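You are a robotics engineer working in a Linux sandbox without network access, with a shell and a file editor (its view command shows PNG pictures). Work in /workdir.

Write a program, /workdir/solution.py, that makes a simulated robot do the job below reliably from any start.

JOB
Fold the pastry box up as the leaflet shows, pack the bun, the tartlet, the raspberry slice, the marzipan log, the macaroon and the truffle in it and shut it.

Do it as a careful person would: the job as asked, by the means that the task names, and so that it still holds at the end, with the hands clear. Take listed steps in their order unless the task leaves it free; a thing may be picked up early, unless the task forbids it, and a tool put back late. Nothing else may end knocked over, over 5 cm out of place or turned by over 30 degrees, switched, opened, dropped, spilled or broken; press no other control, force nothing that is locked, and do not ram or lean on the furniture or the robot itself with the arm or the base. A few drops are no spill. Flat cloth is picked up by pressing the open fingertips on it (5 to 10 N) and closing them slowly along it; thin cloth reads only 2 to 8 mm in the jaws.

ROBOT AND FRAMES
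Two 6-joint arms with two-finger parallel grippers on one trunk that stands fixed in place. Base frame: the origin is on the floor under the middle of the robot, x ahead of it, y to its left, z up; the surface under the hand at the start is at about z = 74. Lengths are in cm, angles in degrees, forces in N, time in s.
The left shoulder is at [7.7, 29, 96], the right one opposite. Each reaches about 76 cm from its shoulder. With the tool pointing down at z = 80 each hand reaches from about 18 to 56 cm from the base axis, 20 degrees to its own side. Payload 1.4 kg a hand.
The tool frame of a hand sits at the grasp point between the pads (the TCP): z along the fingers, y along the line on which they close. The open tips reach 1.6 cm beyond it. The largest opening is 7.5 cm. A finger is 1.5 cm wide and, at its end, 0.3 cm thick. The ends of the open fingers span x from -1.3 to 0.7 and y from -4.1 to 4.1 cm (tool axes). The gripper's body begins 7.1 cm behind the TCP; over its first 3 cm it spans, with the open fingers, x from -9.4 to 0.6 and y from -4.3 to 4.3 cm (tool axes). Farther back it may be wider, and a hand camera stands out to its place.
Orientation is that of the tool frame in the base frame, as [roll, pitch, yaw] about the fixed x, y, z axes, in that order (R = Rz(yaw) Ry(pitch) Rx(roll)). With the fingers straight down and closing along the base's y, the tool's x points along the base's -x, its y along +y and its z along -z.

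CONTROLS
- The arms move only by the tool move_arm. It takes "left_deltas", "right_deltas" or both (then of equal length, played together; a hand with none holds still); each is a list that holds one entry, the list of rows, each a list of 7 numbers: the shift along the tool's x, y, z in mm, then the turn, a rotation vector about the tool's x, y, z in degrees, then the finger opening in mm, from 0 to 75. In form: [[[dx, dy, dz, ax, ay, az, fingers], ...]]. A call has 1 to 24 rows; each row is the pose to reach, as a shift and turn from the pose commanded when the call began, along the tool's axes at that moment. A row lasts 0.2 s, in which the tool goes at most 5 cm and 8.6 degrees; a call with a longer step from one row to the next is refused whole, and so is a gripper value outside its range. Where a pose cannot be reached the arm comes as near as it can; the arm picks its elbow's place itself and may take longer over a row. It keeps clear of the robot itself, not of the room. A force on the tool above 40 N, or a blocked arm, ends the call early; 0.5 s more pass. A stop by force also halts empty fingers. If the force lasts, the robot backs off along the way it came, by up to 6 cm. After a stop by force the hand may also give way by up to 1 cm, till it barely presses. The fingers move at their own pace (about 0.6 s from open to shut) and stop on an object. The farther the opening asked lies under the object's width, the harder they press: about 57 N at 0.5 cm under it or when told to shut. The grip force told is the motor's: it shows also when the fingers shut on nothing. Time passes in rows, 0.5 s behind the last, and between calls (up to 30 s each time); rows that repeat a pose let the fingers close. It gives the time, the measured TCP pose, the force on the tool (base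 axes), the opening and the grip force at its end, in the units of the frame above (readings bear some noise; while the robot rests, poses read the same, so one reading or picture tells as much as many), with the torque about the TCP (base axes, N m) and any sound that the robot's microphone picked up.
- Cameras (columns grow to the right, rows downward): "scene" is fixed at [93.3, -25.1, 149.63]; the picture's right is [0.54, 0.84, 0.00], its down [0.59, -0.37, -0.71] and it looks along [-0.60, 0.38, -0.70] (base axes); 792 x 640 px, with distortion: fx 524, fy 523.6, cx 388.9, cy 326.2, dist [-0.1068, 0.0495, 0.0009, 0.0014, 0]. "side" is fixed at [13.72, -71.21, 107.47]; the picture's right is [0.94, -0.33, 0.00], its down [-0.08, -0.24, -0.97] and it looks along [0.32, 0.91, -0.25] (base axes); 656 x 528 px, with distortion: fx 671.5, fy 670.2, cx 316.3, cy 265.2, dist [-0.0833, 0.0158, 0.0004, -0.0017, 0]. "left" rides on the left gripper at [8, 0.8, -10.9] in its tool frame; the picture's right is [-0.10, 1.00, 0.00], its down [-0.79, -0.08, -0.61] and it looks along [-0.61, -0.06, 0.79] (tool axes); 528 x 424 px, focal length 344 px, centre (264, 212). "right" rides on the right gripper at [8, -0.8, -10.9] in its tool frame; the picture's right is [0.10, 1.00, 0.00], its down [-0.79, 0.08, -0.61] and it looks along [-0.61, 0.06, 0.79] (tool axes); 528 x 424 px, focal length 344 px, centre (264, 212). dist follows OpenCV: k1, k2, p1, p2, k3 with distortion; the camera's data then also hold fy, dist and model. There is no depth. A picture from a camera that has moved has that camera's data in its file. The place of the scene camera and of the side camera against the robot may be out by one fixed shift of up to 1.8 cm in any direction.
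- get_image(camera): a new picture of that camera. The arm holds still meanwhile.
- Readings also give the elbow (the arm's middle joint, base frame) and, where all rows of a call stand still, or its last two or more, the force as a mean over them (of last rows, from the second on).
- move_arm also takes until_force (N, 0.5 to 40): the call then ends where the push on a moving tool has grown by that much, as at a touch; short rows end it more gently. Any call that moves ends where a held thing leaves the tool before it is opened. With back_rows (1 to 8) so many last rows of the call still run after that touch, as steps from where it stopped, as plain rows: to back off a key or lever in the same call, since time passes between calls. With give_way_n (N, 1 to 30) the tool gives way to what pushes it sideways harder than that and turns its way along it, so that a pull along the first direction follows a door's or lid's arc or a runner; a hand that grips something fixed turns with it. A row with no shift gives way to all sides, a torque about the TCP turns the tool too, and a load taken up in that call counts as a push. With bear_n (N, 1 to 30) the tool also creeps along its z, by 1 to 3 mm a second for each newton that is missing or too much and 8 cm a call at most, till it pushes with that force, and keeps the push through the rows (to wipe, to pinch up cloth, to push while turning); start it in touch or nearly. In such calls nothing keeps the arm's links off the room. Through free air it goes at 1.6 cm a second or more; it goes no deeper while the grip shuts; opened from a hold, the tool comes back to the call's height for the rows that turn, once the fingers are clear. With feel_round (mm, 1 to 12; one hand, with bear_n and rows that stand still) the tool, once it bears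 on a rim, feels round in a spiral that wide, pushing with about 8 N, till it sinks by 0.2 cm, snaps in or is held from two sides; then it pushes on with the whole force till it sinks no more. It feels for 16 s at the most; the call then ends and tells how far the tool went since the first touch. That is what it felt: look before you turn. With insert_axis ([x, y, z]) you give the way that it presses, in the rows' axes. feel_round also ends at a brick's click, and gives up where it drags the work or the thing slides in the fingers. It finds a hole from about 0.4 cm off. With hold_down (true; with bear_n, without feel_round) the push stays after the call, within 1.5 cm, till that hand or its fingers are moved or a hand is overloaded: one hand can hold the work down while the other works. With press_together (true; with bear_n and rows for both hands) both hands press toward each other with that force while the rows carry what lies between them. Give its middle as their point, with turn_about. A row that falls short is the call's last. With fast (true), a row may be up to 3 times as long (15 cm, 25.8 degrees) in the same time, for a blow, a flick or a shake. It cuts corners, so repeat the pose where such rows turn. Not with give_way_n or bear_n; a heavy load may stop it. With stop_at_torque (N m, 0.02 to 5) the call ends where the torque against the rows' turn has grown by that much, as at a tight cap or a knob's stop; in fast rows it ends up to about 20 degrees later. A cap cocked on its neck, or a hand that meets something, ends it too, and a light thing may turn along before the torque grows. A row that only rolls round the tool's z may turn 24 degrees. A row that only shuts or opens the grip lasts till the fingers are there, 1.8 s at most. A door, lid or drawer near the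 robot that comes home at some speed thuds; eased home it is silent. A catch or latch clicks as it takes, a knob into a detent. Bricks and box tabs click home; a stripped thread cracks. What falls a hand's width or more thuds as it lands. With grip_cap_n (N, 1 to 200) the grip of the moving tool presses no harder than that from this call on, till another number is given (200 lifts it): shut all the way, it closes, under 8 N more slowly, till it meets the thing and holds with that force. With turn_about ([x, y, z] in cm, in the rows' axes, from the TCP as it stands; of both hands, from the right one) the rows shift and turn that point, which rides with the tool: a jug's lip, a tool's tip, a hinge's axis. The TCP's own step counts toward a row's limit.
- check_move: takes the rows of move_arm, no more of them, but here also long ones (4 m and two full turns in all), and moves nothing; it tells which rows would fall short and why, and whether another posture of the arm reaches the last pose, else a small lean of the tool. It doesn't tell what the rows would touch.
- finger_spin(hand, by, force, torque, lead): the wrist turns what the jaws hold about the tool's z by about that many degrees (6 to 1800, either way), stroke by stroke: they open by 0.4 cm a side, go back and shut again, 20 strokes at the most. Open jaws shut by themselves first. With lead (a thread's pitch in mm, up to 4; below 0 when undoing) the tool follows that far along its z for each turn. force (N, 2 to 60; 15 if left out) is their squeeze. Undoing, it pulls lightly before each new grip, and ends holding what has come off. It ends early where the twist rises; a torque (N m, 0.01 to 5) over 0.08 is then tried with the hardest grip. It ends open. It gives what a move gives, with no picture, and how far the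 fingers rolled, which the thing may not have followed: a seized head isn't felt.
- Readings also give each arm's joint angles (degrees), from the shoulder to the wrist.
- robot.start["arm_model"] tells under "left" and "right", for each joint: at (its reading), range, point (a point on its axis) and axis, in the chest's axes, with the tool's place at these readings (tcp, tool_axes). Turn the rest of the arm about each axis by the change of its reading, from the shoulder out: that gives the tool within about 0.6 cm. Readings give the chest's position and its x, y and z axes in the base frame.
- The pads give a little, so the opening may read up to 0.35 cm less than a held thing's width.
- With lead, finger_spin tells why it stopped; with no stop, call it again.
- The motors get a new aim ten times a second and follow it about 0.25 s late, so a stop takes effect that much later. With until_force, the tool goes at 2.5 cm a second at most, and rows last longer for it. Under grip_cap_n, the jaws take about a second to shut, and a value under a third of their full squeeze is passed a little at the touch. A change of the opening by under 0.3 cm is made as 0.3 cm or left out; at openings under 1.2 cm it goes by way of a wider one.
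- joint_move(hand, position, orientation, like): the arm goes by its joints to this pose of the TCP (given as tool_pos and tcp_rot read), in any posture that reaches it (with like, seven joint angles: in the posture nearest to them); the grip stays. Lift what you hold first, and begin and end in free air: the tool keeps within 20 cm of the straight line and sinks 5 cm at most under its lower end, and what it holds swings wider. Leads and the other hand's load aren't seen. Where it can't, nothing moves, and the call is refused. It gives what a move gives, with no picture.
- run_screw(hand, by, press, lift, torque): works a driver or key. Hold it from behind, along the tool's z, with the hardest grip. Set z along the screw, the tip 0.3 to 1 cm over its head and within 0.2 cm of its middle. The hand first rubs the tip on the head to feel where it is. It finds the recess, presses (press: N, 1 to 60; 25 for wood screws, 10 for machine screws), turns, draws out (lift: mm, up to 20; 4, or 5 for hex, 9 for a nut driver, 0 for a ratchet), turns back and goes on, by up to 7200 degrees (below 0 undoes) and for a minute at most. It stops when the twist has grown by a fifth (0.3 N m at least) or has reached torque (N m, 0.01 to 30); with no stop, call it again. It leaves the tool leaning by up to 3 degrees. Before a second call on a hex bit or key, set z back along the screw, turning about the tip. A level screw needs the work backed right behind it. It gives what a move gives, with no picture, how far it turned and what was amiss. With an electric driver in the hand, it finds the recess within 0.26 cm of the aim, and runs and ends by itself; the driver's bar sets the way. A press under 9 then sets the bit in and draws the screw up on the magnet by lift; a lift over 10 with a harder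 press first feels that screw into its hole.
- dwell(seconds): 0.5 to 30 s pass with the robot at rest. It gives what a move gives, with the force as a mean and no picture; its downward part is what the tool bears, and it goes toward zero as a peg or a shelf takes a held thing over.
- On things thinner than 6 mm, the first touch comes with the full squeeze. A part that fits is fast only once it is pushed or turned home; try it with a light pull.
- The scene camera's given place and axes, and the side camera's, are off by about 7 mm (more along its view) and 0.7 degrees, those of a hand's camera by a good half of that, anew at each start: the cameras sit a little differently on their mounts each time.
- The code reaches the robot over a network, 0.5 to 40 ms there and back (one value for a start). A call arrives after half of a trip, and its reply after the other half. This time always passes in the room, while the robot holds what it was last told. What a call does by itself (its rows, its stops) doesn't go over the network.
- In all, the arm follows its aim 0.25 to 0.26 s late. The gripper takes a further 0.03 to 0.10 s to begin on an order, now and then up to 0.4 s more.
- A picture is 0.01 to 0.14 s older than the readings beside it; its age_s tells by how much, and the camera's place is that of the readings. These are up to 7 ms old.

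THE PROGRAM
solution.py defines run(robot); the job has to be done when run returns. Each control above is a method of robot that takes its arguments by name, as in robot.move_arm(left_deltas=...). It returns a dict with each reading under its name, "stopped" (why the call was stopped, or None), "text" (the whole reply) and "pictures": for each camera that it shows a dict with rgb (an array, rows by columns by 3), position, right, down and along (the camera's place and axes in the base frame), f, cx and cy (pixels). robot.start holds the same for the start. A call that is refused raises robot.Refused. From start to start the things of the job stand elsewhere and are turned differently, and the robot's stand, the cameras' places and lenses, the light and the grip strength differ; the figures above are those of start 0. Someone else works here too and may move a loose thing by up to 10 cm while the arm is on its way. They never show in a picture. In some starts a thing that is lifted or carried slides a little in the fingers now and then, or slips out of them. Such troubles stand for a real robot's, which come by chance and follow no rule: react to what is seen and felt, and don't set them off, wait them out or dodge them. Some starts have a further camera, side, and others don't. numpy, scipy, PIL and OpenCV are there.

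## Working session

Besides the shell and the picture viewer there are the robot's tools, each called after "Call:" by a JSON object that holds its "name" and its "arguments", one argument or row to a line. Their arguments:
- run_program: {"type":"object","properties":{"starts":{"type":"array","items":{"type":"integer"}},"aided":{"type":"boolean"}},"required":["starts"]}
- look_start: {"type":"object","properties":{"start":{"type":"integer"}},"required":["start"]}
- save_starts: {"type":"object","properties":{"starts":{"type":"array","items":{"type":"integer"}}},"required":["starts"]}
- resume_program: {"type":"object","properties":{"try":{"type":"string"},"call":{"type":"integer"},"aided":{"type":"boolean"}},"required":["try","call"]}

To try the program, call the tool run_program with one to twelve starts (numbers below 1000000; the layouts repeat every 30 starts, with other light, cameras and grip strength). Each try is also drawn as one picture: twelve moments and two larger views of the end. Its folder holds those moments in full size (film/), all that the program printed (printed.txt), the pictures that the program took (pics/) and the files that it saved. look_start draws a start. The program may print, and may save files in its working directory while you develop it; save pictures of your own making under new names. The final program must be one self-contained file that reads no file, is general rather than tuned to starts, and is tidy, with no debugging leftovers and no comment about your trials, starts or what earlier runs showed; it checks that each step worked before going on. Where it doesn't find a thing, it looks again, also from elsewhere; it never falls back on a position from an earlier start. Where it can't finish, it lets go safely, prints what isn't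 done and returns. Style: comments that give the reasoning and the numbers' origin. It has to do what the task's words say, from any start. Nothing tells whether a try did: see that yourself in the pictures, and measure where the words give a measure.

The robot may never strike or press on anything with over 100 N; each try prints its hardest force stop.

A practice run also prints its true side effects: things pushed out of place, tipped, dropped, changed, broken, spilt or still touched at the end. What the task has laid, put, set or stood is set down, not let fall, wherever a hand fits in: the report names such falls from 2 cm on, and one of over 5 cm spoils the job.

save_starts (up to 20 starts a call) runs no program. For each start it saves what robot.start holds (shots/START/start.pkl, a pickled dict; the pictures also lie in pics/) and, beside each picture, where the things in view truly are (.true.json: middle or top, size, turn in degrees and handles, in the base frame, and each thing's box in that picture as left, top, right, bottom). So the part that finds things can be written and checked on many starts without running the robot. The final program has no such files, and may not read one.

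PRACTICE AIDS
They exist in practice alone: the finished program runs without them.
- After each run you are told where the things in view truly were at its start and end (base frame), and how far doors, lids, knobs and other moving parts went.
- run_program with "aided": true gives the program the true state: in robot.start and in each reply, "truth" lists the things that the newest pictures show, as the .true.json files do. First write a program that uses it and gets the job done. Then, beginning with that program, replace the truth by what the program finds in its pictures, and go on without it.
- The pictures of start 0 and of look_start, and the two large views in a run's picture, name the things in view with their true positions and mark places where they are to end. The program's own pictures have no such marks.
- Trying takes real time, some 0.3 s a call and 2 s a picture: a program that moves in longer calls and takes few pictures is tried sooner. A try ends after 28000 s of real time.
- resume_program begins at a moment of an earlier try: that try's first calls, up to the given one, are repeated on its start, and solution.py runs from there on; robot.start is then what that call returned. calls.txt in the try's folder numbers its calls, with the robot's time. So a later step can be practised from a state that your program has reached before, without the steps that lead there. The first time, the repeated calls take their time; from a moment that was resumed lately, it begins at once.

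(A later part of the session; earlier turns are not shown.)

```bash
cd /workdir; cat src/70_job.py src/80_run.py
```

```text
# ----------------------------------------------------------------------------------------- the job

def sweep(name, top=102):
    return [{name: angle} for angle in range(0, top, 3)]


SIDES = "left side", "right side"
LOCKED = {"front wall": 90, "wall top": 82, "inner wall": 98, **dict.fromkeys((*SIDES, "left front ear", "right front ear"), 90)}
FRONTS = [LOCKED] + [{"front wall": front, "wall top": top, "inner wall": inner} for front in range(0, 90, 5)
                     for top, inner in ((45, 0), (53, 0), (61, 0), (68, 2), (68, 10), (68, 20), (68, 30), (68, 40), (68, 50))]
# The wings must stand square to pass inside the side walls; the lid's flap gets a finger's help.
LID_FOLDS = {"left lid wing": 86, "right lid wing": 86, "lid flap": 74}
SHUT = {"back wall": 88, "lid": 91}
LIDS = [SHUT] + [{"back wall": back, "lid": lid} for back in range(0, 80, 4) for lid in range(0, min(back + 9, 66), 4)]


class Job(Body):
    def __init__(self, robot):
        super().__init__(robot)
        self.box = self.mount = self.ground = None
        self.pastries = {}           # where each was last seen or put
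        self.checked = False         # whether a look has just overruled a doubtful picture

    # ------------------------------------------------------------------------------------ moving

    def hook(self):
        return self.box.angles["wall top"] + self.box.angles["inner wall"]

    def lid(self):
        return self.box.angles["back wall"] + self.box.angles["lid"]

    def height(self):
        """How high the hands travel."""
        return max(11, self.box.marks()[:, 2].max() + 5) if self.box else 11

    def fits(self, arm, step, spare=3):
        return arm.margin(*self.box.step(step)[:2]) > spare

    def act(self, arm, steps, pace=0.7, **options):
        self.move(arm, [self.box.step(step) for step in steps], pace, **options)

    def park(self, arm, aside=40):
        """Up and off to the arm's own side, out of the other's way."""
        out = turn(UP, aside if arm is self.left else -aside) @ X
        goal = Step(arm.foot + 24 * out, pointing_down(np.cross(UP, out)), 0)
        if np.linalg.norm(arm.pose()[0] - goal.tip) > 3:
            self.travel(arm, goal, self.height(), grip_cap_n=FREE_GRIP)

    def approach(self, arm, step):
        """To a pose near the box, with a last picture on the way: it tells whether the box is still
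        there, and takes out what the calibration leaves in this posture."""
        self.travel(arm, self.box.step(hovering(step)), self.height(), grip_cap_n=FREE_GRIP)
        fit = fit_box([self.view(arm)], self.box, blurs=(5, 3.5, 2.5, 2, 1.5), roam=0.25)
        if fit.support > 0.55 and np.linalg.norm((fit.box.place - self.box.place)[:2]) < 0.8:
            self.box = fit.box
        elif fit.count > 50 and not self.checked:
            before = self.box.place
            self.look()
            self.checked = np.linalg.norm((self.box.place - before)[:2]) < 1
            if not self.checked:
                raise Trouble("the box has been moved")
            return self.approach(arm, step)
        self.checked = False
        self.act(arm, [step], 0.6)
        self.settle(arm, self.box.step(step))

    def retreat(self):
        """Lets go of whatever the hands hold, and draws them back the way they point."""
        for arm in (self.right, self.left):
            for _ in range(3):
                tip, R = arm.pose()
                if tip[2] > TABLE + self.height() - 2:
                    break
                opening = min(arm.opening + 2, 7.5) if arm.opening > 0.08 else 0
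                back = tip - 5 * R[:, 2]
                with suppress(Trouble):
                    self.move(arm, [Step(tip + 0.3 * UP, R, opening)] * 4 + [Step(back, R, opening), Step(back + 3 * UP, R, opening)],
                              0.4, grip_cap_n=FREE_GRIP)
                    break

    def until(self, done, attempt, guesses, what, tries=6):
        """Makes attempts, with a look after each, until the pictures show that it is done."""
        for _ in range(tries):
            if done():
                return
            try:
                attempt()
            except Trouble:
                self.retreat()
            self.look(*guesses)
        if not done():
            raise GiveUp(what)

    # ----------------------------------------------------------------------------------- looking

    def view(self, arm=None):
        """A new picture from that hand's camera, or else from the scene camera."""
        camera = arm.side if arm else "scene"
        reply = self.robot.get_image(camera=camera)
        self.heard += reply["text"]
        return View(reply["pictures"][camera], arm, [a for a in (self.left, self.right) if a is not arm], self.mount)

    def survey(self, target, shunned=()):
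        """Two pictures of the target from the left hand, as far apart as may be along both axes of the
        box, so that no edge moves along both lines of sight."""
        arm, marks, poses = self.left, self.box.point(self.box.marks()[::4]), []
        for azimuth, lean, distance in grid(np.arange(0, 360, 15), (-10, 0, 14), (33, 40)):
            step = sighting(arm, target, azimuth, lean, distance)
            hand = hand_points(arm, step)
            if (arm.margin(step.tip, step.R) > 4 and np.linalg.norm(hand[:, None] - marks, axis=2).min() > 5
                    and self.ground.room_for(np.zeros((1, 3)), hand - TABLE * UP)[0] > 4
                    and all(np.linalg.norm(step.tip - view.tip) > 6 for view in shunned)):
                poses.append((step, unit(target - step.tip - step.R @ arm.camera_place) @ self.box.R * (33 / distance) ** 0.5))
        if not poses:
            return []
        ways = np.array([way for _, way in poses])
        apart = np.prod(abs(ways[:, None] - ways)[..., :2], -1)
        pair = [poses[k][0] for k in np.unravel_index(apart.argmax(), apart.shape)]
        views = []
        for step in sorted(pair, key=lambda step: abs(arm.joints_for(step.tip, step.R)[0] - arm.joints).max()):
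            with suppress(Trouble):
                self.travel(arm, step, self.height(), grip_cap_n=FREE_GRIP)
            views.append(self.view(arm))
        return views

    def look(self, *guesses):
        """Finds the box's place, and for each list of guesses the angles of the creases that it names."""
        creases = [name for group in guesses for name in group[-1]]
        spot = np.mean([crease_of(name)[0] for name in creases or ["base"]], 0) * 0.6 + 2 * UP
        with suppress(Trouble):
            self.park(self.right)
        views, box = [], self.box
        for attempt in range(4):
            views = views[-2:] + self.survey(box.point(spot), views)
            fit = make_out(views, box, guesses)
            self.last = fit
            if fit.support > 0.55 and fit.doubt[:2].max() < 0.3:
                self.box = fit.box
                return
            if fit.support > 0.5:
                box = Box(fit.box.place, box.angles)
            if attempt % 2 == 0 and fit.support <= 0.5:   # it may have been moved far: ask the scene camera
                with suppress(Trouble):
                    self.park(self.left)
                box = self.box = find_box([self.view()], box, 15, 60, 1.2, creases, play=(0.01, 0.01)).box
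                views = []
        raise GiveUp("the box can't be made out")

    def calibrate(self, arm, doubt):
        """Each round reads the pictures anew from where the last one put the camera.  Tells whether they agree."""
        views, box, misfits = [], self.box.copy(), np.zeros(0)
        for step in calibration_steps(arm, box):
            with suppress(Trouble):
                self.travel(arm, step, self.height())
            views.append(self.view(arm))
        for _ in range(3):
            sights = [(view, sight_of_box(view, box)) for view in views]
            sights = [(view, fit) for view, fit in sights if fit.support > 0.7 and fit.count > 60]
            if len(sights) < 3:
                break
            arm.calibration, box.place, misfits = solve_calibration(arm, sights, self.box.place, doubt)
            for view in views:
                view.eye, view.axes = arm.camera(view.joints)
        if (misfits < 2.5).sum() < max(6, len(misfits) - 1):
            arm.calibration = np.zeros(15)
            return False
        self.box = box
        return True

    def get_bearings(self):
        """Finds the blank, calibrates the left arm and the scene camera on it, and maps the table."""
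        views = [View(self.robot.start["pictures"]["scene"], None, (self.left, self.right))]
        for aside in (40, 15, 30, 0):
            self.park(self.right, aside)
            views.append(self.view())
            first = find_box(views[-1:], Box((40, 17, 0)), 30, 180, 1.5, play=(0.01, 0.01))
            self.box = first.box.copy()
            calibrated = first.support > 0.45 and self.calibrate(self.left, [1.5] * 3)
            self.park(self.left)
            self.park(self.right, -15)
            views.append(self.view())
            again = fit_box(views[-1:], first.box, play=(0.01, 0.01))
            if calibrated and again.support > 0.45 and np.linalg.norm((again.box.place - first.box.place)[:2]) < 1:
                break
        else:
            raise GiveUp("the blank can't be made out")
        # The scene camera's true pose is the one from which the blank shows where the hand has found it.
        view, R = views[-1], self.box.R @ again.box.R.T
        view.eye, view.axes = self.box.origin + R @ (view.eye - again.box.origin), R @ view.axes
        fit = fit_box([view], self.box, play=(0.8, 2), roam=0.01)
        self.mount = fit.eye, fit.axes
        for view in views:
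            view.eye, view.axes = self.mount
        self.ground = Ground(views, self.box)
        self.park(self.right)

    # ----------------------------------------------------------------------------------- sliding

    def make_room(self, *needs):
        """Slides the box to where it suits the needs, unless it does already.  Gives the way for each."""
        for moves_left in range(3, -1, -1):
            worth, ways = comfort(self.ground, self.box, self.box.place[None], needs)
            walls = [(hinge._replace(point=tuple(hinge.point + along * Y)), min(self.box.angles[name], 90)) for name in SIDES
                     for hinge in hinges(name) for along in (0, -4, 4) if self.box.angles[name] > 45]
            if worth[0] > 0.55 or not walls or not moves_left:
                break
            grips = [hinge.gripping(angle, 0, 2.5) for hinge, angle in walls]
            best, grip, path = plan_slide(self.ground, self.box, self.left, grips, needs)
            if best < worth[0] + 0.25:
                break
            self.slide(*walls[grip], path)
        return [way[0] for way in ways]

    def slide(self, hinge, angle, path):
        """Takes the box by a side wall and slides it along the path."""
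        arm, at = self.left, lambda opening, depth=2.5: hinge.gripping(angle, opening, depth)
        self.park(self.right)
        self.approach(arm, at(3, 6.5))
        self.act(arm, [at(3)] + [at(0)] * 4, 0.5)
        if arm.opening < 0.08:
            raise Trouble("the fingers missed the side wall")
        self.move(arm, [Box(place).step(at(0)) for place in path])
        self.box.place = path[-1]
        self.settle(arm, self.box.step(at(0)))
        self.act(arm, [at(3)] * 3 + [at(3, 8)])
        self.look()

    # ------------------------------------------------------------------------------- the folds

    def flap_need(self, name, stage, top=134):
        """The poses for a flap that is still flat (stage 0), raised a little (1) or standing (2)."""
        length, top = FLAPS[name][2], 118 if "wing" in name or name == "wall top" else top
        poses = [lambda h: pinch_poses(h, length), lambda h: overfold_poses(h, length, top), lambda h: flatten_poses(h, length)]
        return Need(self.left, {hinge: sum((p(hinge) for p in poses[stage:3 if "wing" in name else 2]), []) for hinge in hinges(name)})

    def fold_flap(self, name, least):
        """Folds a flap till it rests at `least` or more."""
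        length, angle = FLAPS[name][2], lambda: self.box.angles[name]

        def attempt():
            stage = 0 if angle() < 17 else 2 if angle() > 62 and "wing" in name else 1
            hinge, = self.make_room(self.flap_need(name, stage, min(least / 0.62 + 12, 134)))
            if stage == 0:
                pinch_up(self, hinge, length, angle())
            elif stage == 1:
                overfold(self, hinge, length, angle(), 141)
            else:
                flatten(self, hinge, length, angle())

        self.until(lambda: angle() >= least, attempt, [sweep(name)], f"the {name} isn't folded", 9)

    def fold_sides(self):
        """The side that is easier where the blank lies comes first: it is the handle to slide it by."""
        ease = lambda name: comfort(self.ground, self.box, self.box.place[None], [self.flap_need(name, 0, 95)])[0][0]
        first, second = sorted(SIDES, key=ease, reverse=True)
        self.fold_flap(first, 50)
        for name in (second, first):
            self.fold_flap(name, 76)

    def calibrate_right(self):
        self.make_room(hold_need(self.right, -16.5, -45), *(ear_need(self.left, name) for name in EARS))
        for _ in range(3):
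            self.park(self.left)
            if self.calibrate(self.right, [0.01] * 3):
                return
            self.look()
        raise GiveUp("the right hand can't make out the box")

    def fold_ears(self):
        unfolded = lambda: [name for name in EARS if self.box.angles[name] < (85 if "back" in name else 68)]

        def attempt():
            names = unfolded()
            hold, *flips = self.make_room(hold_need(self.right, -16.5, -45), *(ear_need(self.left, name) for name in names))
            self.park(self.left)
            hold_down(self, self.right, hold)
            for name, flip in zip(names, flips):
                fold_ear(self, name, flip)
            let_go(self, self.right, hold)

        self.until(lambda: not unfolded(), attempt, [sweep(name, 112) for name in EARS], "the ears aren't folded in", 5)

    def crease_hook(self):
        def attempt():
            if self.hook() < 6:
                hinge, = self.make_room(self.flap_need("wall top", 0))
                pinch_up(self, hinge, 5.37, self.hook(), slack=0.1)       # the inner tip stays off the wall top
            elif self.hook() < 34:
                hold, way = self.make_room(hold_need(self.left, -11.5, 24), scoop_need(self.right))
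                self.park(self.right)
                hold_down(self, self.left, hold)
                scoop_hook(self, way)
                self.park(self.right)
                let_go(self, self.left, hold)
            else:
                hinge, = self.make_room(self.flap_need("wall top", 1))
                overfold(self, hinge, 5.37, self.hook(), 118, least=2.2)

        self.until(lambda: self.hook() > 54, attempt, [sweep("wall top")], "the inner wall isn't creased", 10)

    def fold_front(self):
        """A wall whose tabs have missed their slots looks locked for a minute or two, so it takes the click, too."""
        angles = lambda: self.box.angles

        def attempt():
            hold, way = self.make_room(hold_need(self.left, 2, 28), front_need(self.right))
            self.park(self.right)
            hold_down(self, self.left, hold)
            front = angles()["front wall"]
            (lift_front if front < 17 else raise_front if front < 40 else lock_front)(self, way)
            self.park(self.right)
            let_go(self, self.left, hold)

        self.heard = ""
        self.until(lambda: angles()["front wall"] > 80 and self.hook() > 165 and "click" in self.heard, attempt, [FRONTS],
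                   "the front wall isn't locked", 12)
        self.box.angles.update(LOCKED)

    def fold_back(self):
        def attempt():
            flip, skew, hold, *_ = self.make_room(*lid_needs(self), *pack_needs(self))
            self.park(self.left)
            hold_down(self, self.right, hold)
            if self.lid() < 13:
                lift_lid(self, flip)
            else:
                raise_back(self, skew)
            let_go(self, self.right, hold)

        self.until(lambda: self.lid() > 40, attempt, [LIDS], "the back wall isn't folded")

    # ---------------------------------------------------------------------------------- packing

    def look_down(self, spot):
        """A picture of the spot between the right hand's open fingers, from as nearly above as the arm can come."""
        arm, marks, poses = self.right, self.box.point(self.box.marks()), []
        for azimuth, lean in grid(np.arange(0, 360, 15), range(-25, 36, 10)):
            step = sighting(arm, np.r_[spot[:2], BOARD_TOP], azimuth, lean, 33)._replace(opening=7.5)
            if arm.margin(step.tip, step.R) > 4 and clearance(arm, step, marks) > 4:
                poses.append((abs(lean + 15) + abs(arm.joints_for(step.tip, step.R)[0][5]) / 20, step))
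        if poses:
            with suppress(Trouble):
                self.travel(arm, min(poses, key=lambda pose: pose[0])[1], self.height(), grip_cap_n=FREE_GRIP)
        return self.view(arm)

    def locate(self, name, everywhere):
        """Looks where the pastry was last seen and over the board, and then in the box and over all the
        table in reach.  Those that are still to be packed are noted on the way."""
        cells = grid(Ground.XS, Ground.YS)[self.ground.board.ravel()]
        board = cells.mean(0) if len(cells) else self.right.foot[:2] + (38, 15)
        spots = [self.pastries[name], board] if name in self.pastries else [board]
        if everywhere:
            spots += [*(board + circle(8, 0, 90)[:, :2]), self.box.place]
            spots += [self.right.foot + reach * turn(UP, way)[:, 0] for reach in (28, 45, 60) for way in range(-10, 71, 20)]
        for spot in spots:
            view = self.look_down(spot)
            for other in list(PASTRIES)[list(PASTRIES).index(name) + 1:]:
                sure, place = find_pastry(view, other, board, 20, self.box)
                if sure > 2 * SURE:
                    self.pastries[other] = place
            sure, place = find_pastry(view, name, spot, 17, self.box)
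            if sure > SURE and np.linalg.norm(place[:2] - spot[:2]) > 4:
                sure, place = find_pastry(self.look_down(place), name, place, 4, self.box)
            if sure > SURE:
                self.pastries[name] = place
                return place

    def slot(self, name):
        return np.r_[self.box.point(slot_of(name)[:3]), self.box.place[2] + 90]

    def box_has_stayed(self):
        """The scene camera tells this best; the hand's stands in where an arm is in its way."""
        for arm in (None, self.right):
            fit = fit_box([self.view(arm)], self.box, play=(0.01, 0.01))
            if fit.support > 0.6 and fit.count > 50:
                return np.linalg.norm((fit.box.place - self.box.place) * [1, 1, 0.1]) < 1
        return False

    def transfer(self, name, take, put):
        """If the box has been moved meanwhile, the pastry goes back to where it was."""
        place, slot, put = pick_up(self, name, take), self.slot(name), (put[0] + self.box.place[2], put[1])
        trusted, self.checked = self.checked, False
        try:
            carry(self, grip_step(slot, *put, 0))
            if trusted or self.box_has_stayed():
                return set_down(self, name, slot, put)
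        except Trouble:
            if self.right.opening < EMPTY:
                self.pastries[name] = np.r_[self.right.pose()[0][:2], place[2:]]
                raise
        carry(self, grip_step(place, *take, 0))
        set_down(self, name, place, take)
        before = self.box.place
        self.look()
        self.checked = np.linalg.norm((self.box.place - before)[:2]) < 0.7
        raise Trouble("the way into the box wasn't clear")

    def pack(self, name):
        """The walls' shade can hide a pastry.  So one that the fingers have left on the box's floor counts
        as packed unless it is seen elsewhere."""
        placed = False
        for _ in range(7):
            if not placed:
                self.make_room(*lid_needs(self), *pack_needs(self))
                self.park(self.left)
            place = self.locate(name, everywhere=not placed)
            if place is None:
                if placed:
                    return
                raise GiveUp(f"the {name} can't be found")
            inside = self.box.holds(place[:3])
            if inside and (placed or np.linalg.norm((place - self.slot(name))[:2]) < 1.5):
                return
            worth, take, put = choose_grip(self, name, place)
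            if inside and worth < 0.2:
                return
            if take is None:
                raise GiveUp(f"the {name} is out of reach")
            try:
                placed = False
                self.transfer(name, take, put)
                placed = True
            except Trouble:
                self.retreat()
        raise GiveUp(f"the {name} won't go into the box")

    def shut(self):
        def attempt():
            _, skew, _, way = self.make_room(*lid_needs(self))
            self.park(self.left)
            shut_lid(self, skew, way)

        self.until(lambda: self.lid() > 172, attempt, [LIDS], "the box isn't shut", 5)


def run(robot):
    job = Job(robot)
    steps = [("find the blank", job.get_bearings), ("fold the sides", job.fold_sides),
             ("calibrate the right arm", job.calibrate_right), ("fold the ears", job.fold_ears),
             ("crease the inner wall", job.crease_hook), ("lock the front wall", job.fold_front),
             *((f"fold the {name}", partial(job.fold_flap, name, least)) for name, least in LID_FOLDS.items()),
             ("fold the back wall", job.fold_back),
             *((f"pack the {name}", partial(job.pack, name)) for name in PASTRIES), ("shut the box", job.shut)]
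    # Each step goes by what it sees, so after a mishap it can simply begin again.
    mishaps = 0
    while steps:
        try:
            steps[0][1]()
            steps.pop(0)
        except (Trouble, GiveUp) as reason:
            job.retreat()
            mishaps += 1
            if isinstance(reason, GiveUp) or mishaps > 6:
                print(f"Stopped: {reason}.  Not done: {', '.join(what for what, _ in steps)}.")
                break
    else:
        print("The box is folded, packed and shut.")
    for arm in (job.right, job.left):
        with suppress(Trouble):
            job.park(arm)
```

```bash
cd /workdir; cat src/00_head.py src/10_arm.py
```

```text
"""Fold the pastry box, pack six pastries in it and shut it.

Units are cm, degrees, N and N m.  A hand's pose is that of the point midway between the ends of its
fingertips, in the base frame, as corrected by the calibration that the program makes at its start.
"""
import re
from collections import namedtuple
from contextlib import suppress
from functools import partial

import cv2
import numpy as np
from scipy.ndimage import distance_transform_edt
from scipy.sparse import coo_matrix
from scipy.sparse.csgraph import dijkstra
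from scipy.spatial.transform import Rotation

TABLE = 74.0                      # the task's figure; the calibration takes up what it is out by
X, Y, UP = np.eye(3)
DOWN = np.diag([-1.0, 1.0, -1.0])  # the tool's axes with the fingers straight down


class Trouble(Exception):
    """A step went wrong in a way that another attempt may mend."""


class GiveUp(Exception):
    """The job can't be finished."""


def unit(v):
    v = np.asarray(v, float)
    return v / np.linalg.norm(v)


def turn(axis, degrees):
    return cv2.Rodrigues(np.radians(degrees) * np.asarray(axis, float))[0]


def turn_vector(R):
    return Rotation.from_matrix(R).as_rotvec(degrees=True)


def yaw_turns(degrees):
    """Turns about the vertical, for an array of angles."""
    c, s = np.cos(np.radians(degrees)), np.sin(np.radians(degrees))
    o = np.zeros_like(c)
    return np.stack([c, -s, o, s, c, o, o, o, o + 1], -1).reshape(np.shape(c) + (3, 3))


def sin(degrees):
    return np.sin(np.radians(degrees))


def cos(degrees):
    return np.cos(np.radians(degrees))


def wrap(degrees):
    return (degrees + 180) % 360 - 180


def grid(*axes):
    """All combinations of the given values, one to a row."""
    return np.stack(np.meshgrid(*axes, indexing="ij"), -1).reshape(-1, len(axes))


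def pointing_down(closing):
    """The tool's axes with the fingers straight down, closing along the given level direction."""
    y = unit(closing)
    return np.column_stack([np.cross(y, -UP), y, -UP])


# ---------------------------------------------------------------------------------------- the arms

# Link sizes are those of the robot's arm model.  The arm is a turret, three parallel pitch joints
# and a two-joint wrist; the fingertips lie 4.4 cm off the last joint's axis.
UPPER_ARM, FOREARM, WRIST_DROP = 26.4, np.array([24.5, 0, 6.0]), 7.4
WRIST_TO_TIP = np.array([4.4, 0, 18.23])
TCP_TO_TIP = np.array([0, 0, 1.6])
STRETCH = 51.3                                         # shoulder to pitch joint, just short of straight
RANGE = np.array([[-140, -88, -88, -178, -88, -118], [140, 118, 85, -4, 88, 118.0]])
PLATFORM = 15, 93                                      # its front edge (x) and its top (z)
STIFFNESS = np.array([80, 80, 80, 10, 10, 10.0])       # N m/rad: joint lag against the force read

# The left hand's camera in the tool frame (from the tips); the right one is its mirror image.
CAMERA_PLACE = np.array([8.01, 0.79, -12.54])
CAMERA_AXES = np.array([[-.0975, .9952, 0], [-.7869, -.077, -.6122], [-.6093, -.0598, .7907]]).T

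# What the calibration seeks, and how large each part is apt to be: six joint offsets, a shift of
# the arm's foot, and a shift and a turn of the camera on its mount.
CALIBRATION_SPREAD = np.array([.5, .7, .7, 3, 2, 4, 1.5, 1.5, .8, .4, .4, .4, .4, .4, .4])

# A pose to reach with an opening in cm, and the force (acting at a point) and moment that the hand
# is to exert there.
Step = namedtuple("Step", "tip R opening force at moment", defaults=(None, None, None))


def chain(foot, q):
    """Tip pose, joint axes and points on them, for the joint angles q."""
    R = turn(UP, q[0])
    p = foot + R @ (2 * X)
    axes, points = [UP], [foot]
    for angle, link in zip(q[1:4], (UPPER_ARM * UP, FOREARM, -WRIST_DROP * UP)):
        axes.append(R[:, 1])
        points.append(p)
        R = R @ turn(Y, angle)
        p = p + R @ link
    axes.append(R[:, 0])
    R = R @ turn(X, q[4])
    axes.append(R[:, 2])
    R = R @ turn(UP, q[5]) @ DOWN
    return p + R @ WRIST_TO_TIP, R, np.array(axes), np.array(points + [p, p])


def solve_chain(foot, tip, R):
    """Joint angles for tip poses (arrays of them, too) and the stretch that they ask of the arm."""
    w = tip - R @ WRIST_TO_TIP - foot
    turret = np.degrees(np.arctan2(w[..., 1], w[..., 0]))
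    M = yaw_turns(-turret) @ R @ DOWN
    pitch = np.degrees(np.arctan2(M[..., 0, 2], M[..., 2, 2]))
    sway = np.degrees(np.arcsin(np.clip(-M[..., 1, 2], -1, 1)))
    spin = np.degrees(np.arctan2(M[..., 1, 0], M[..., 1, 1]))
    out = np.hypot(w[..., 0], w[..., 1]) - 2 + WRIST_DROP * sin(pitch)
    up = w[..., 2] + WRIST_DROP * cos(pitch)
    stretch, fore = np.hypot(out, up), np.linalg.norm(FOREARM)
    bend = np.arccos(np.clip((stretch ** 2 - UPPER_ARM ** 2 - fore ** 2) / (2 * UPPER_ARM * fore), -1, 1))
    shoulder = np.degrees(np.arctan2(out, up) - np.arctan2(fore * np.sin(bend), UPPER_ARM + fore * np.cos(bend)))
    elbow = np.degrees(bend - np.arctan2(FOREARM[0], FOREARM[2]))
    return np.stack([turret, shoulder, elbow, pitch - shoulder - elbow, sway, spin], -1), stretch


class Arm:
    """One arm: its readings, its calibration and the pose that it was last told."""

    def __init__(self, side, start):
        self.side = side
        sign = 1 if side == "left" else -1
        self.foot = np.array([6, 30 * sign, 95.99])
        self.camera_place = CAMERA_PLACE * [1, sign, 1]
        self.camera_axes = CAMERA_AXES * np.outer([1, sign, 1], [sign, 1, 1])
        self.calibration = np.zeros(15)
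        self.read(start)
        self.aim, self.sure = self.read_pose, True        # the last command, and whether it is known exactly
        self.aim_opening = min(self.opening, 7.5)

    def read(self, reply):
        get = lambda name: reply[f"{self.side}_{name}"]
        R = Rotation.from_euler("xyz", get("tcp_rot"), degrees=True).as_matrix()
        self.read_pose = np.array(get("tool_pos")), R
        self.joints = solve_chain(self.foot, self.read_pose[0] + R @ TCP_TO_TIP, R)[0]
        self.opening, self.grip, self.force = get("opening"), get("grasp_force"), np.array(get("force"))
        self.posture = get("joint angles")

    def pose(self, joints=None, calibration=None):
        c = self.calibration if calibration is None else calibration
        return chain(self.foot + c[6:9], (self.joints if joints is None else joints) + c[:6])[:2]

    def camera(self, joints=None, calibration=None):
        c = self.calibration if calibration is None else calibration
        tip, R = self.pose(joints, c)
        return tip + R @ (self.camera_place + c[9:12]), R @ turn(c[12:], 1) @ self.camera_axes

    def parts(self):
        """Corners of convex bodies that cover the arm: two fingers (wedges), the hand, the links."""
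        tip, R, _, joints = chain(self.foot + self.calibration[6:9], self.joints + self.calibration[:6])
        finger = np.array([(.7, 0, 0), (-.6, 0, 0), (.7, .3, 0), (-.6, .3, 0), (.7, 0, -8.6), (.7, 2.8, -8.6),
                           (.7, 2.8, -6.9), (-9.4, 0, -6.9), (-9.4, 2.8, -6.9)]) + self.opening / 2 * Y
        hand = [finger, finger * [1, -1, 1], grid((-9.4, 1), (-5, 5), (-18, -8.6)), grid((0, 10), (-3, 3), (-16, -10))]
        link = grid(*[(-3.5, 3.5)] * 3)
        return [tip + part @ R.T for part in hand] + [np.r_[a + link, b + link] for a, b in zip(joints[1:4], joints[2:5])]

    def joints_for(self, tip, R):
        q, stretch = solve_chain(self.foot + self.calibration[6:9], tip, R)
        return q - self.calibration[:6], stretch

    def margin(self, tip, R):
        """How far poses lie within the arm's range, in degrees (1 cm of stretch or of room counts as 4)."""
        q, stretch = self.joints_for(tip, R)
        low, high = self.limits()
        return np.minimum(4 * np.minimum(STRETCH - stretch, self.room(tip, R, q)), np.minimum(q - low, high - q).min(-1))

    def room(self, tip, R, q):
        """The room that the controller has left between the hand and the platform under the shoulders.
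        The balls are those that match the answers of check_move."""
        wrist, pitch = tip - R @ WRIST_TO_TIP, q[..., 1:4].sum(-1)
        joint = wrist + WRIST_DROP * np.stack([sin(pitch) * cos(q[..., 0]), sin(pitch) * sin(q[..., 0]), cos(pitch)], -1)
        balls = [(wrist, 7), (joint, 7), (tip + R @ self.camera_place, 5)] + [(tip + R @ [-4.4, y, -10], 6) for y in (4, -4)]
        return np.min([np.minimum(np.hypot(np.maximum(p[..., 0] - PLATFORM[0], 0), np.maximum(p[..., 2] - PLATFORM[1], 0)),
                                  np.linalg.norm((p - self.foot)[..., :2], axis=-1) - 5) - radius for p, radius in balls], 0)

    def limits(self):
        """The stops hold for the true angles, and the controller minds them in the read ones."""
        return RANGE[0] - np.minimum(self.calibration[:6], 0), RANGE[1] - np.maximum(self.calibration[:6], 0)

    def strain(self, step):
        """How far a step's force puts the command from the hand.  At about 1 the arm counts as blocked."""
        (p, R), (p0, R0) = self.command(step), self.command(step._replace(force=None))
        return max(np.linalg.norm(p - p0) / 15, np.linalg.norm(turn_vector(R @ R0.T)) / 28)

    def nearest_joints(self, tip, R):
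        """Joint angles within range for a pose.  High up, a hand that leans inward has to come more upright."""
        (low, high), across = self.limits(), unit(np.cross(tip - self.foot, UP))
        for tilt in range(0, 46, 2):
            q = self.joints_for(tip, turn(across, tilt) @ R)[0]
            if q[3] < -60 or self.margin(tip, turn(across, tilt) @ R) > 1.5:
                break
        return np.clip(q, low + 1, high - 1)

    def command(self, step):
        """The TCP pose to ask for.  The joints are springs, so a force is had by aiming each joint
        beyond its place by the torque that the force needs there."""
        q = self.joints_for(step.tip, step.R)[0] if step.force is not None and step.force.any() else self.nearest_joints(step.tip, step.R)
        if step.force is not None:
            _, _, axes, points = chain(self.foot + self.calibration[6:9], q + self.calibration[:6])
            at = step.tip if step.at is None else step.at
            torque = np.cross(axes, at - points) @ step.force / 100
            if step.moment is not None:
                torque = torque + axes @ step.moment
            q = q + np.degrees(torque / STIFFNESS)
        return self.tcp_pose(q)

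    def tcp_pose(self, q):
        tip, R = chain(self.foot, np.clip(q, RANGE[0] + 0.5, RANGE[1] - 0.5))[:2]
        return tip - R @ TCP_TO_TIP, R

    def rows(self, commands, pace):
        """Commands (place, axes, opening) cut into rows; a pace of 1 is just under the limit of 5 cm and
        8.6 degrees a row."""
        (p0, R0), rows = self.aim, []
        for p, R, opening in commands:
            change = turn_vector(R0.T @ R)
            count = int(max(np.linalg.norm(p - p0) / 4.7, np.linalg.norm(change) / 8.2) / pace) + 1
            for share in np.arange(1, count + 1) / count:
                axes = R0 @ turn(change, share)
                rows.append((*self.tcp_pose(solve_chain(self.foot, p0 + (p - p0) * share + axes @ TCP_TO_TIP, axes)[0]), opening))
            p0, R0 = p, R
        return rows

    def deltas(self, rows):
        p0, R0 = self.aim
        return [[*map(float, 10 * R0.T @ (p - p0)), *map(float, turn_vector(R0.T @ R)), float(np.clip(10 * opening, 0, 75))]
                for p, R, opening in rows]


class Body:
    """Both arms, and the calls that move them."""

    def __init__(self, robot):
        self.robot = robot
        self.left, self.right = Arm("left", robot.start), Arm("right", robot.start)
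        self.heard = ""

    def take(self, reply):
        self.left.read(reply)
        self.right.read(reply)
        self.heard += reply["text"]
        return reply

    def stopped(self, moving, before):
        """A stop sets both arms' commands to where the hands were at that moment."""
        for arm in (self.left, self.right):
            arm.aim, arm.sure = arm.read_pose if arm is moving else before[arm], False

    def move(self, arm, steps, pace=0.7, carrying=False, along=(), **options):
        """Runs one arm through the steps, and the other one through a few `along` with it.  A stop or a
        pose out of reach is Trouble.  The robot also stops when card merely slides between the fingers;
        that counts only while `carrying`."""
        other = self.right if arm is self.left else self.left
        plans = {a: a.rows([(*a.command(step), step.opening) for step in todo], pace) for a, todo in ((arm, steps), (other, along)) if todo}
        kept = plans[other][-1][:2] if along else other.aim
        for _ in range(8):
            while plans[arm]:
                count, before = min(len(plans[arm]), 24), {a: a.read_pose for a in (arm, other)}
                parts = {a: (rows + rows[-1:] * count)[:count] for a, rows in plans.items()}
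                try:
                    reply = self.take(self.robot.move_arm(**{a.side + "_deltas": [a.deltas(rows)] for a, rows in parts.items()}, **options))
                except self.robot.Refused as refusal:
                    raise Trouble(refusal)
                for a, rows in parts.items():
                    a.aim, a.aim_opening = rows[-1][:2], rows[-1][2]
                if reply["stopped"]:
                    break
                if "out of reach" in reply["text"]:
                    arm.aim, arm.sure = arm.read_pose, False
                    raise Trouble(f"the {arm.side} hand fell short of a pose")
                plans = {arm: plans[arm][24:]}
            else:
                return
            self.stopped(arm, before)
            slipped = re.search(r"in row (\d+).*left the tool", reply["stopped"])
            if carrying or not slipped:
                break
            again = other.rows([(*kept, other.aim_opening)], 1)
            rest = plans[arm][int(slipped[1]) - 1:]
            plans = {arm: arm.rows(rest + rest[-1:] * (len(again) - len(rest)), 1), other: again}
        raise Trouble(reply["stopped"])

    def anchor(self, arm):
        """Moves are counted from the last command, which a stop leaves known to half a centimetre only.
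        A joint move names its pose outright, and so makes it exact again.  Only in free air."""
        place, R = arm.aim
        try:
            reply = self.take(self.robot.joint_move(hand=arm.side, position=place.tolist(), like=arm.posture,
                                                    orientation=Rotation.from_matrix(R).as_euler("xyz", degrees=True).tolist()))
            arm.sure = not reply["stopped"]
        except self.robot.Refused:
            arm.aim = arm.read_pose

    def settle(self, arm, step):
        """Friction leaves the wrist joints up to 2 degrees short.  Aiming as far beyond brings them
        home, and the same friction then keeps them there."""
        goal = arm.joints_for(step.tip, step.R)[0]
        if np.linalg.norm(arm.pose()[0] - step.tip) > 0.25 or abs(goal - arm.joints).max() > 1:
            beyond = Step(*arm.pose(goal + np.clip(goal - arm.joints, -3, 3)), step.opening)
            self.move(arm, [beyond] * 3 + [step])

    def wait(self, seconds):
        before = {arm: arm.read_pose for arm in (self.left, self.right)}
        reply = self.take(self.robot.dwell(seconds=seconds))
        if reply["stopped"]:
            self.stopped(None, before)
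            raise Trouble(reply["stopped"])

    def travel(self, arm, goal, height, **options):
        """To a pose by way of a safe height over the table.  The wrist joints go straight to their
        new angles, so that the last one unwinds the way that it can."""
        (tip, R), level = arm.pose(), TABLE + height
        over = lambda p: np.array([p[0], p[1], max(p[2], level)])
        q0, q1 = arm.nearest_joints(over(tip), R), arm.nearest_joints(over(goal.tip), goal.R)
        count = int(max(np.abs(q1 - q0).max() / 5.5, np.linalg.norm(goal.tip - tip) / 3.5)) + 1
        steps = [Step(*arm.pose(q0), arm.aim_opening)]
        if not arm.sure:
            self.move(arm, steps)
            self.anchor(arm)
        for share in np.arange(1, count + 1) / count:
            p, R = arm.pose(q0 + (q1 - q0) * share)
            steps.append(Step(over(p), R, goal.opening))
        self.move(arm, steps + [goal], pace=1, **options)
```

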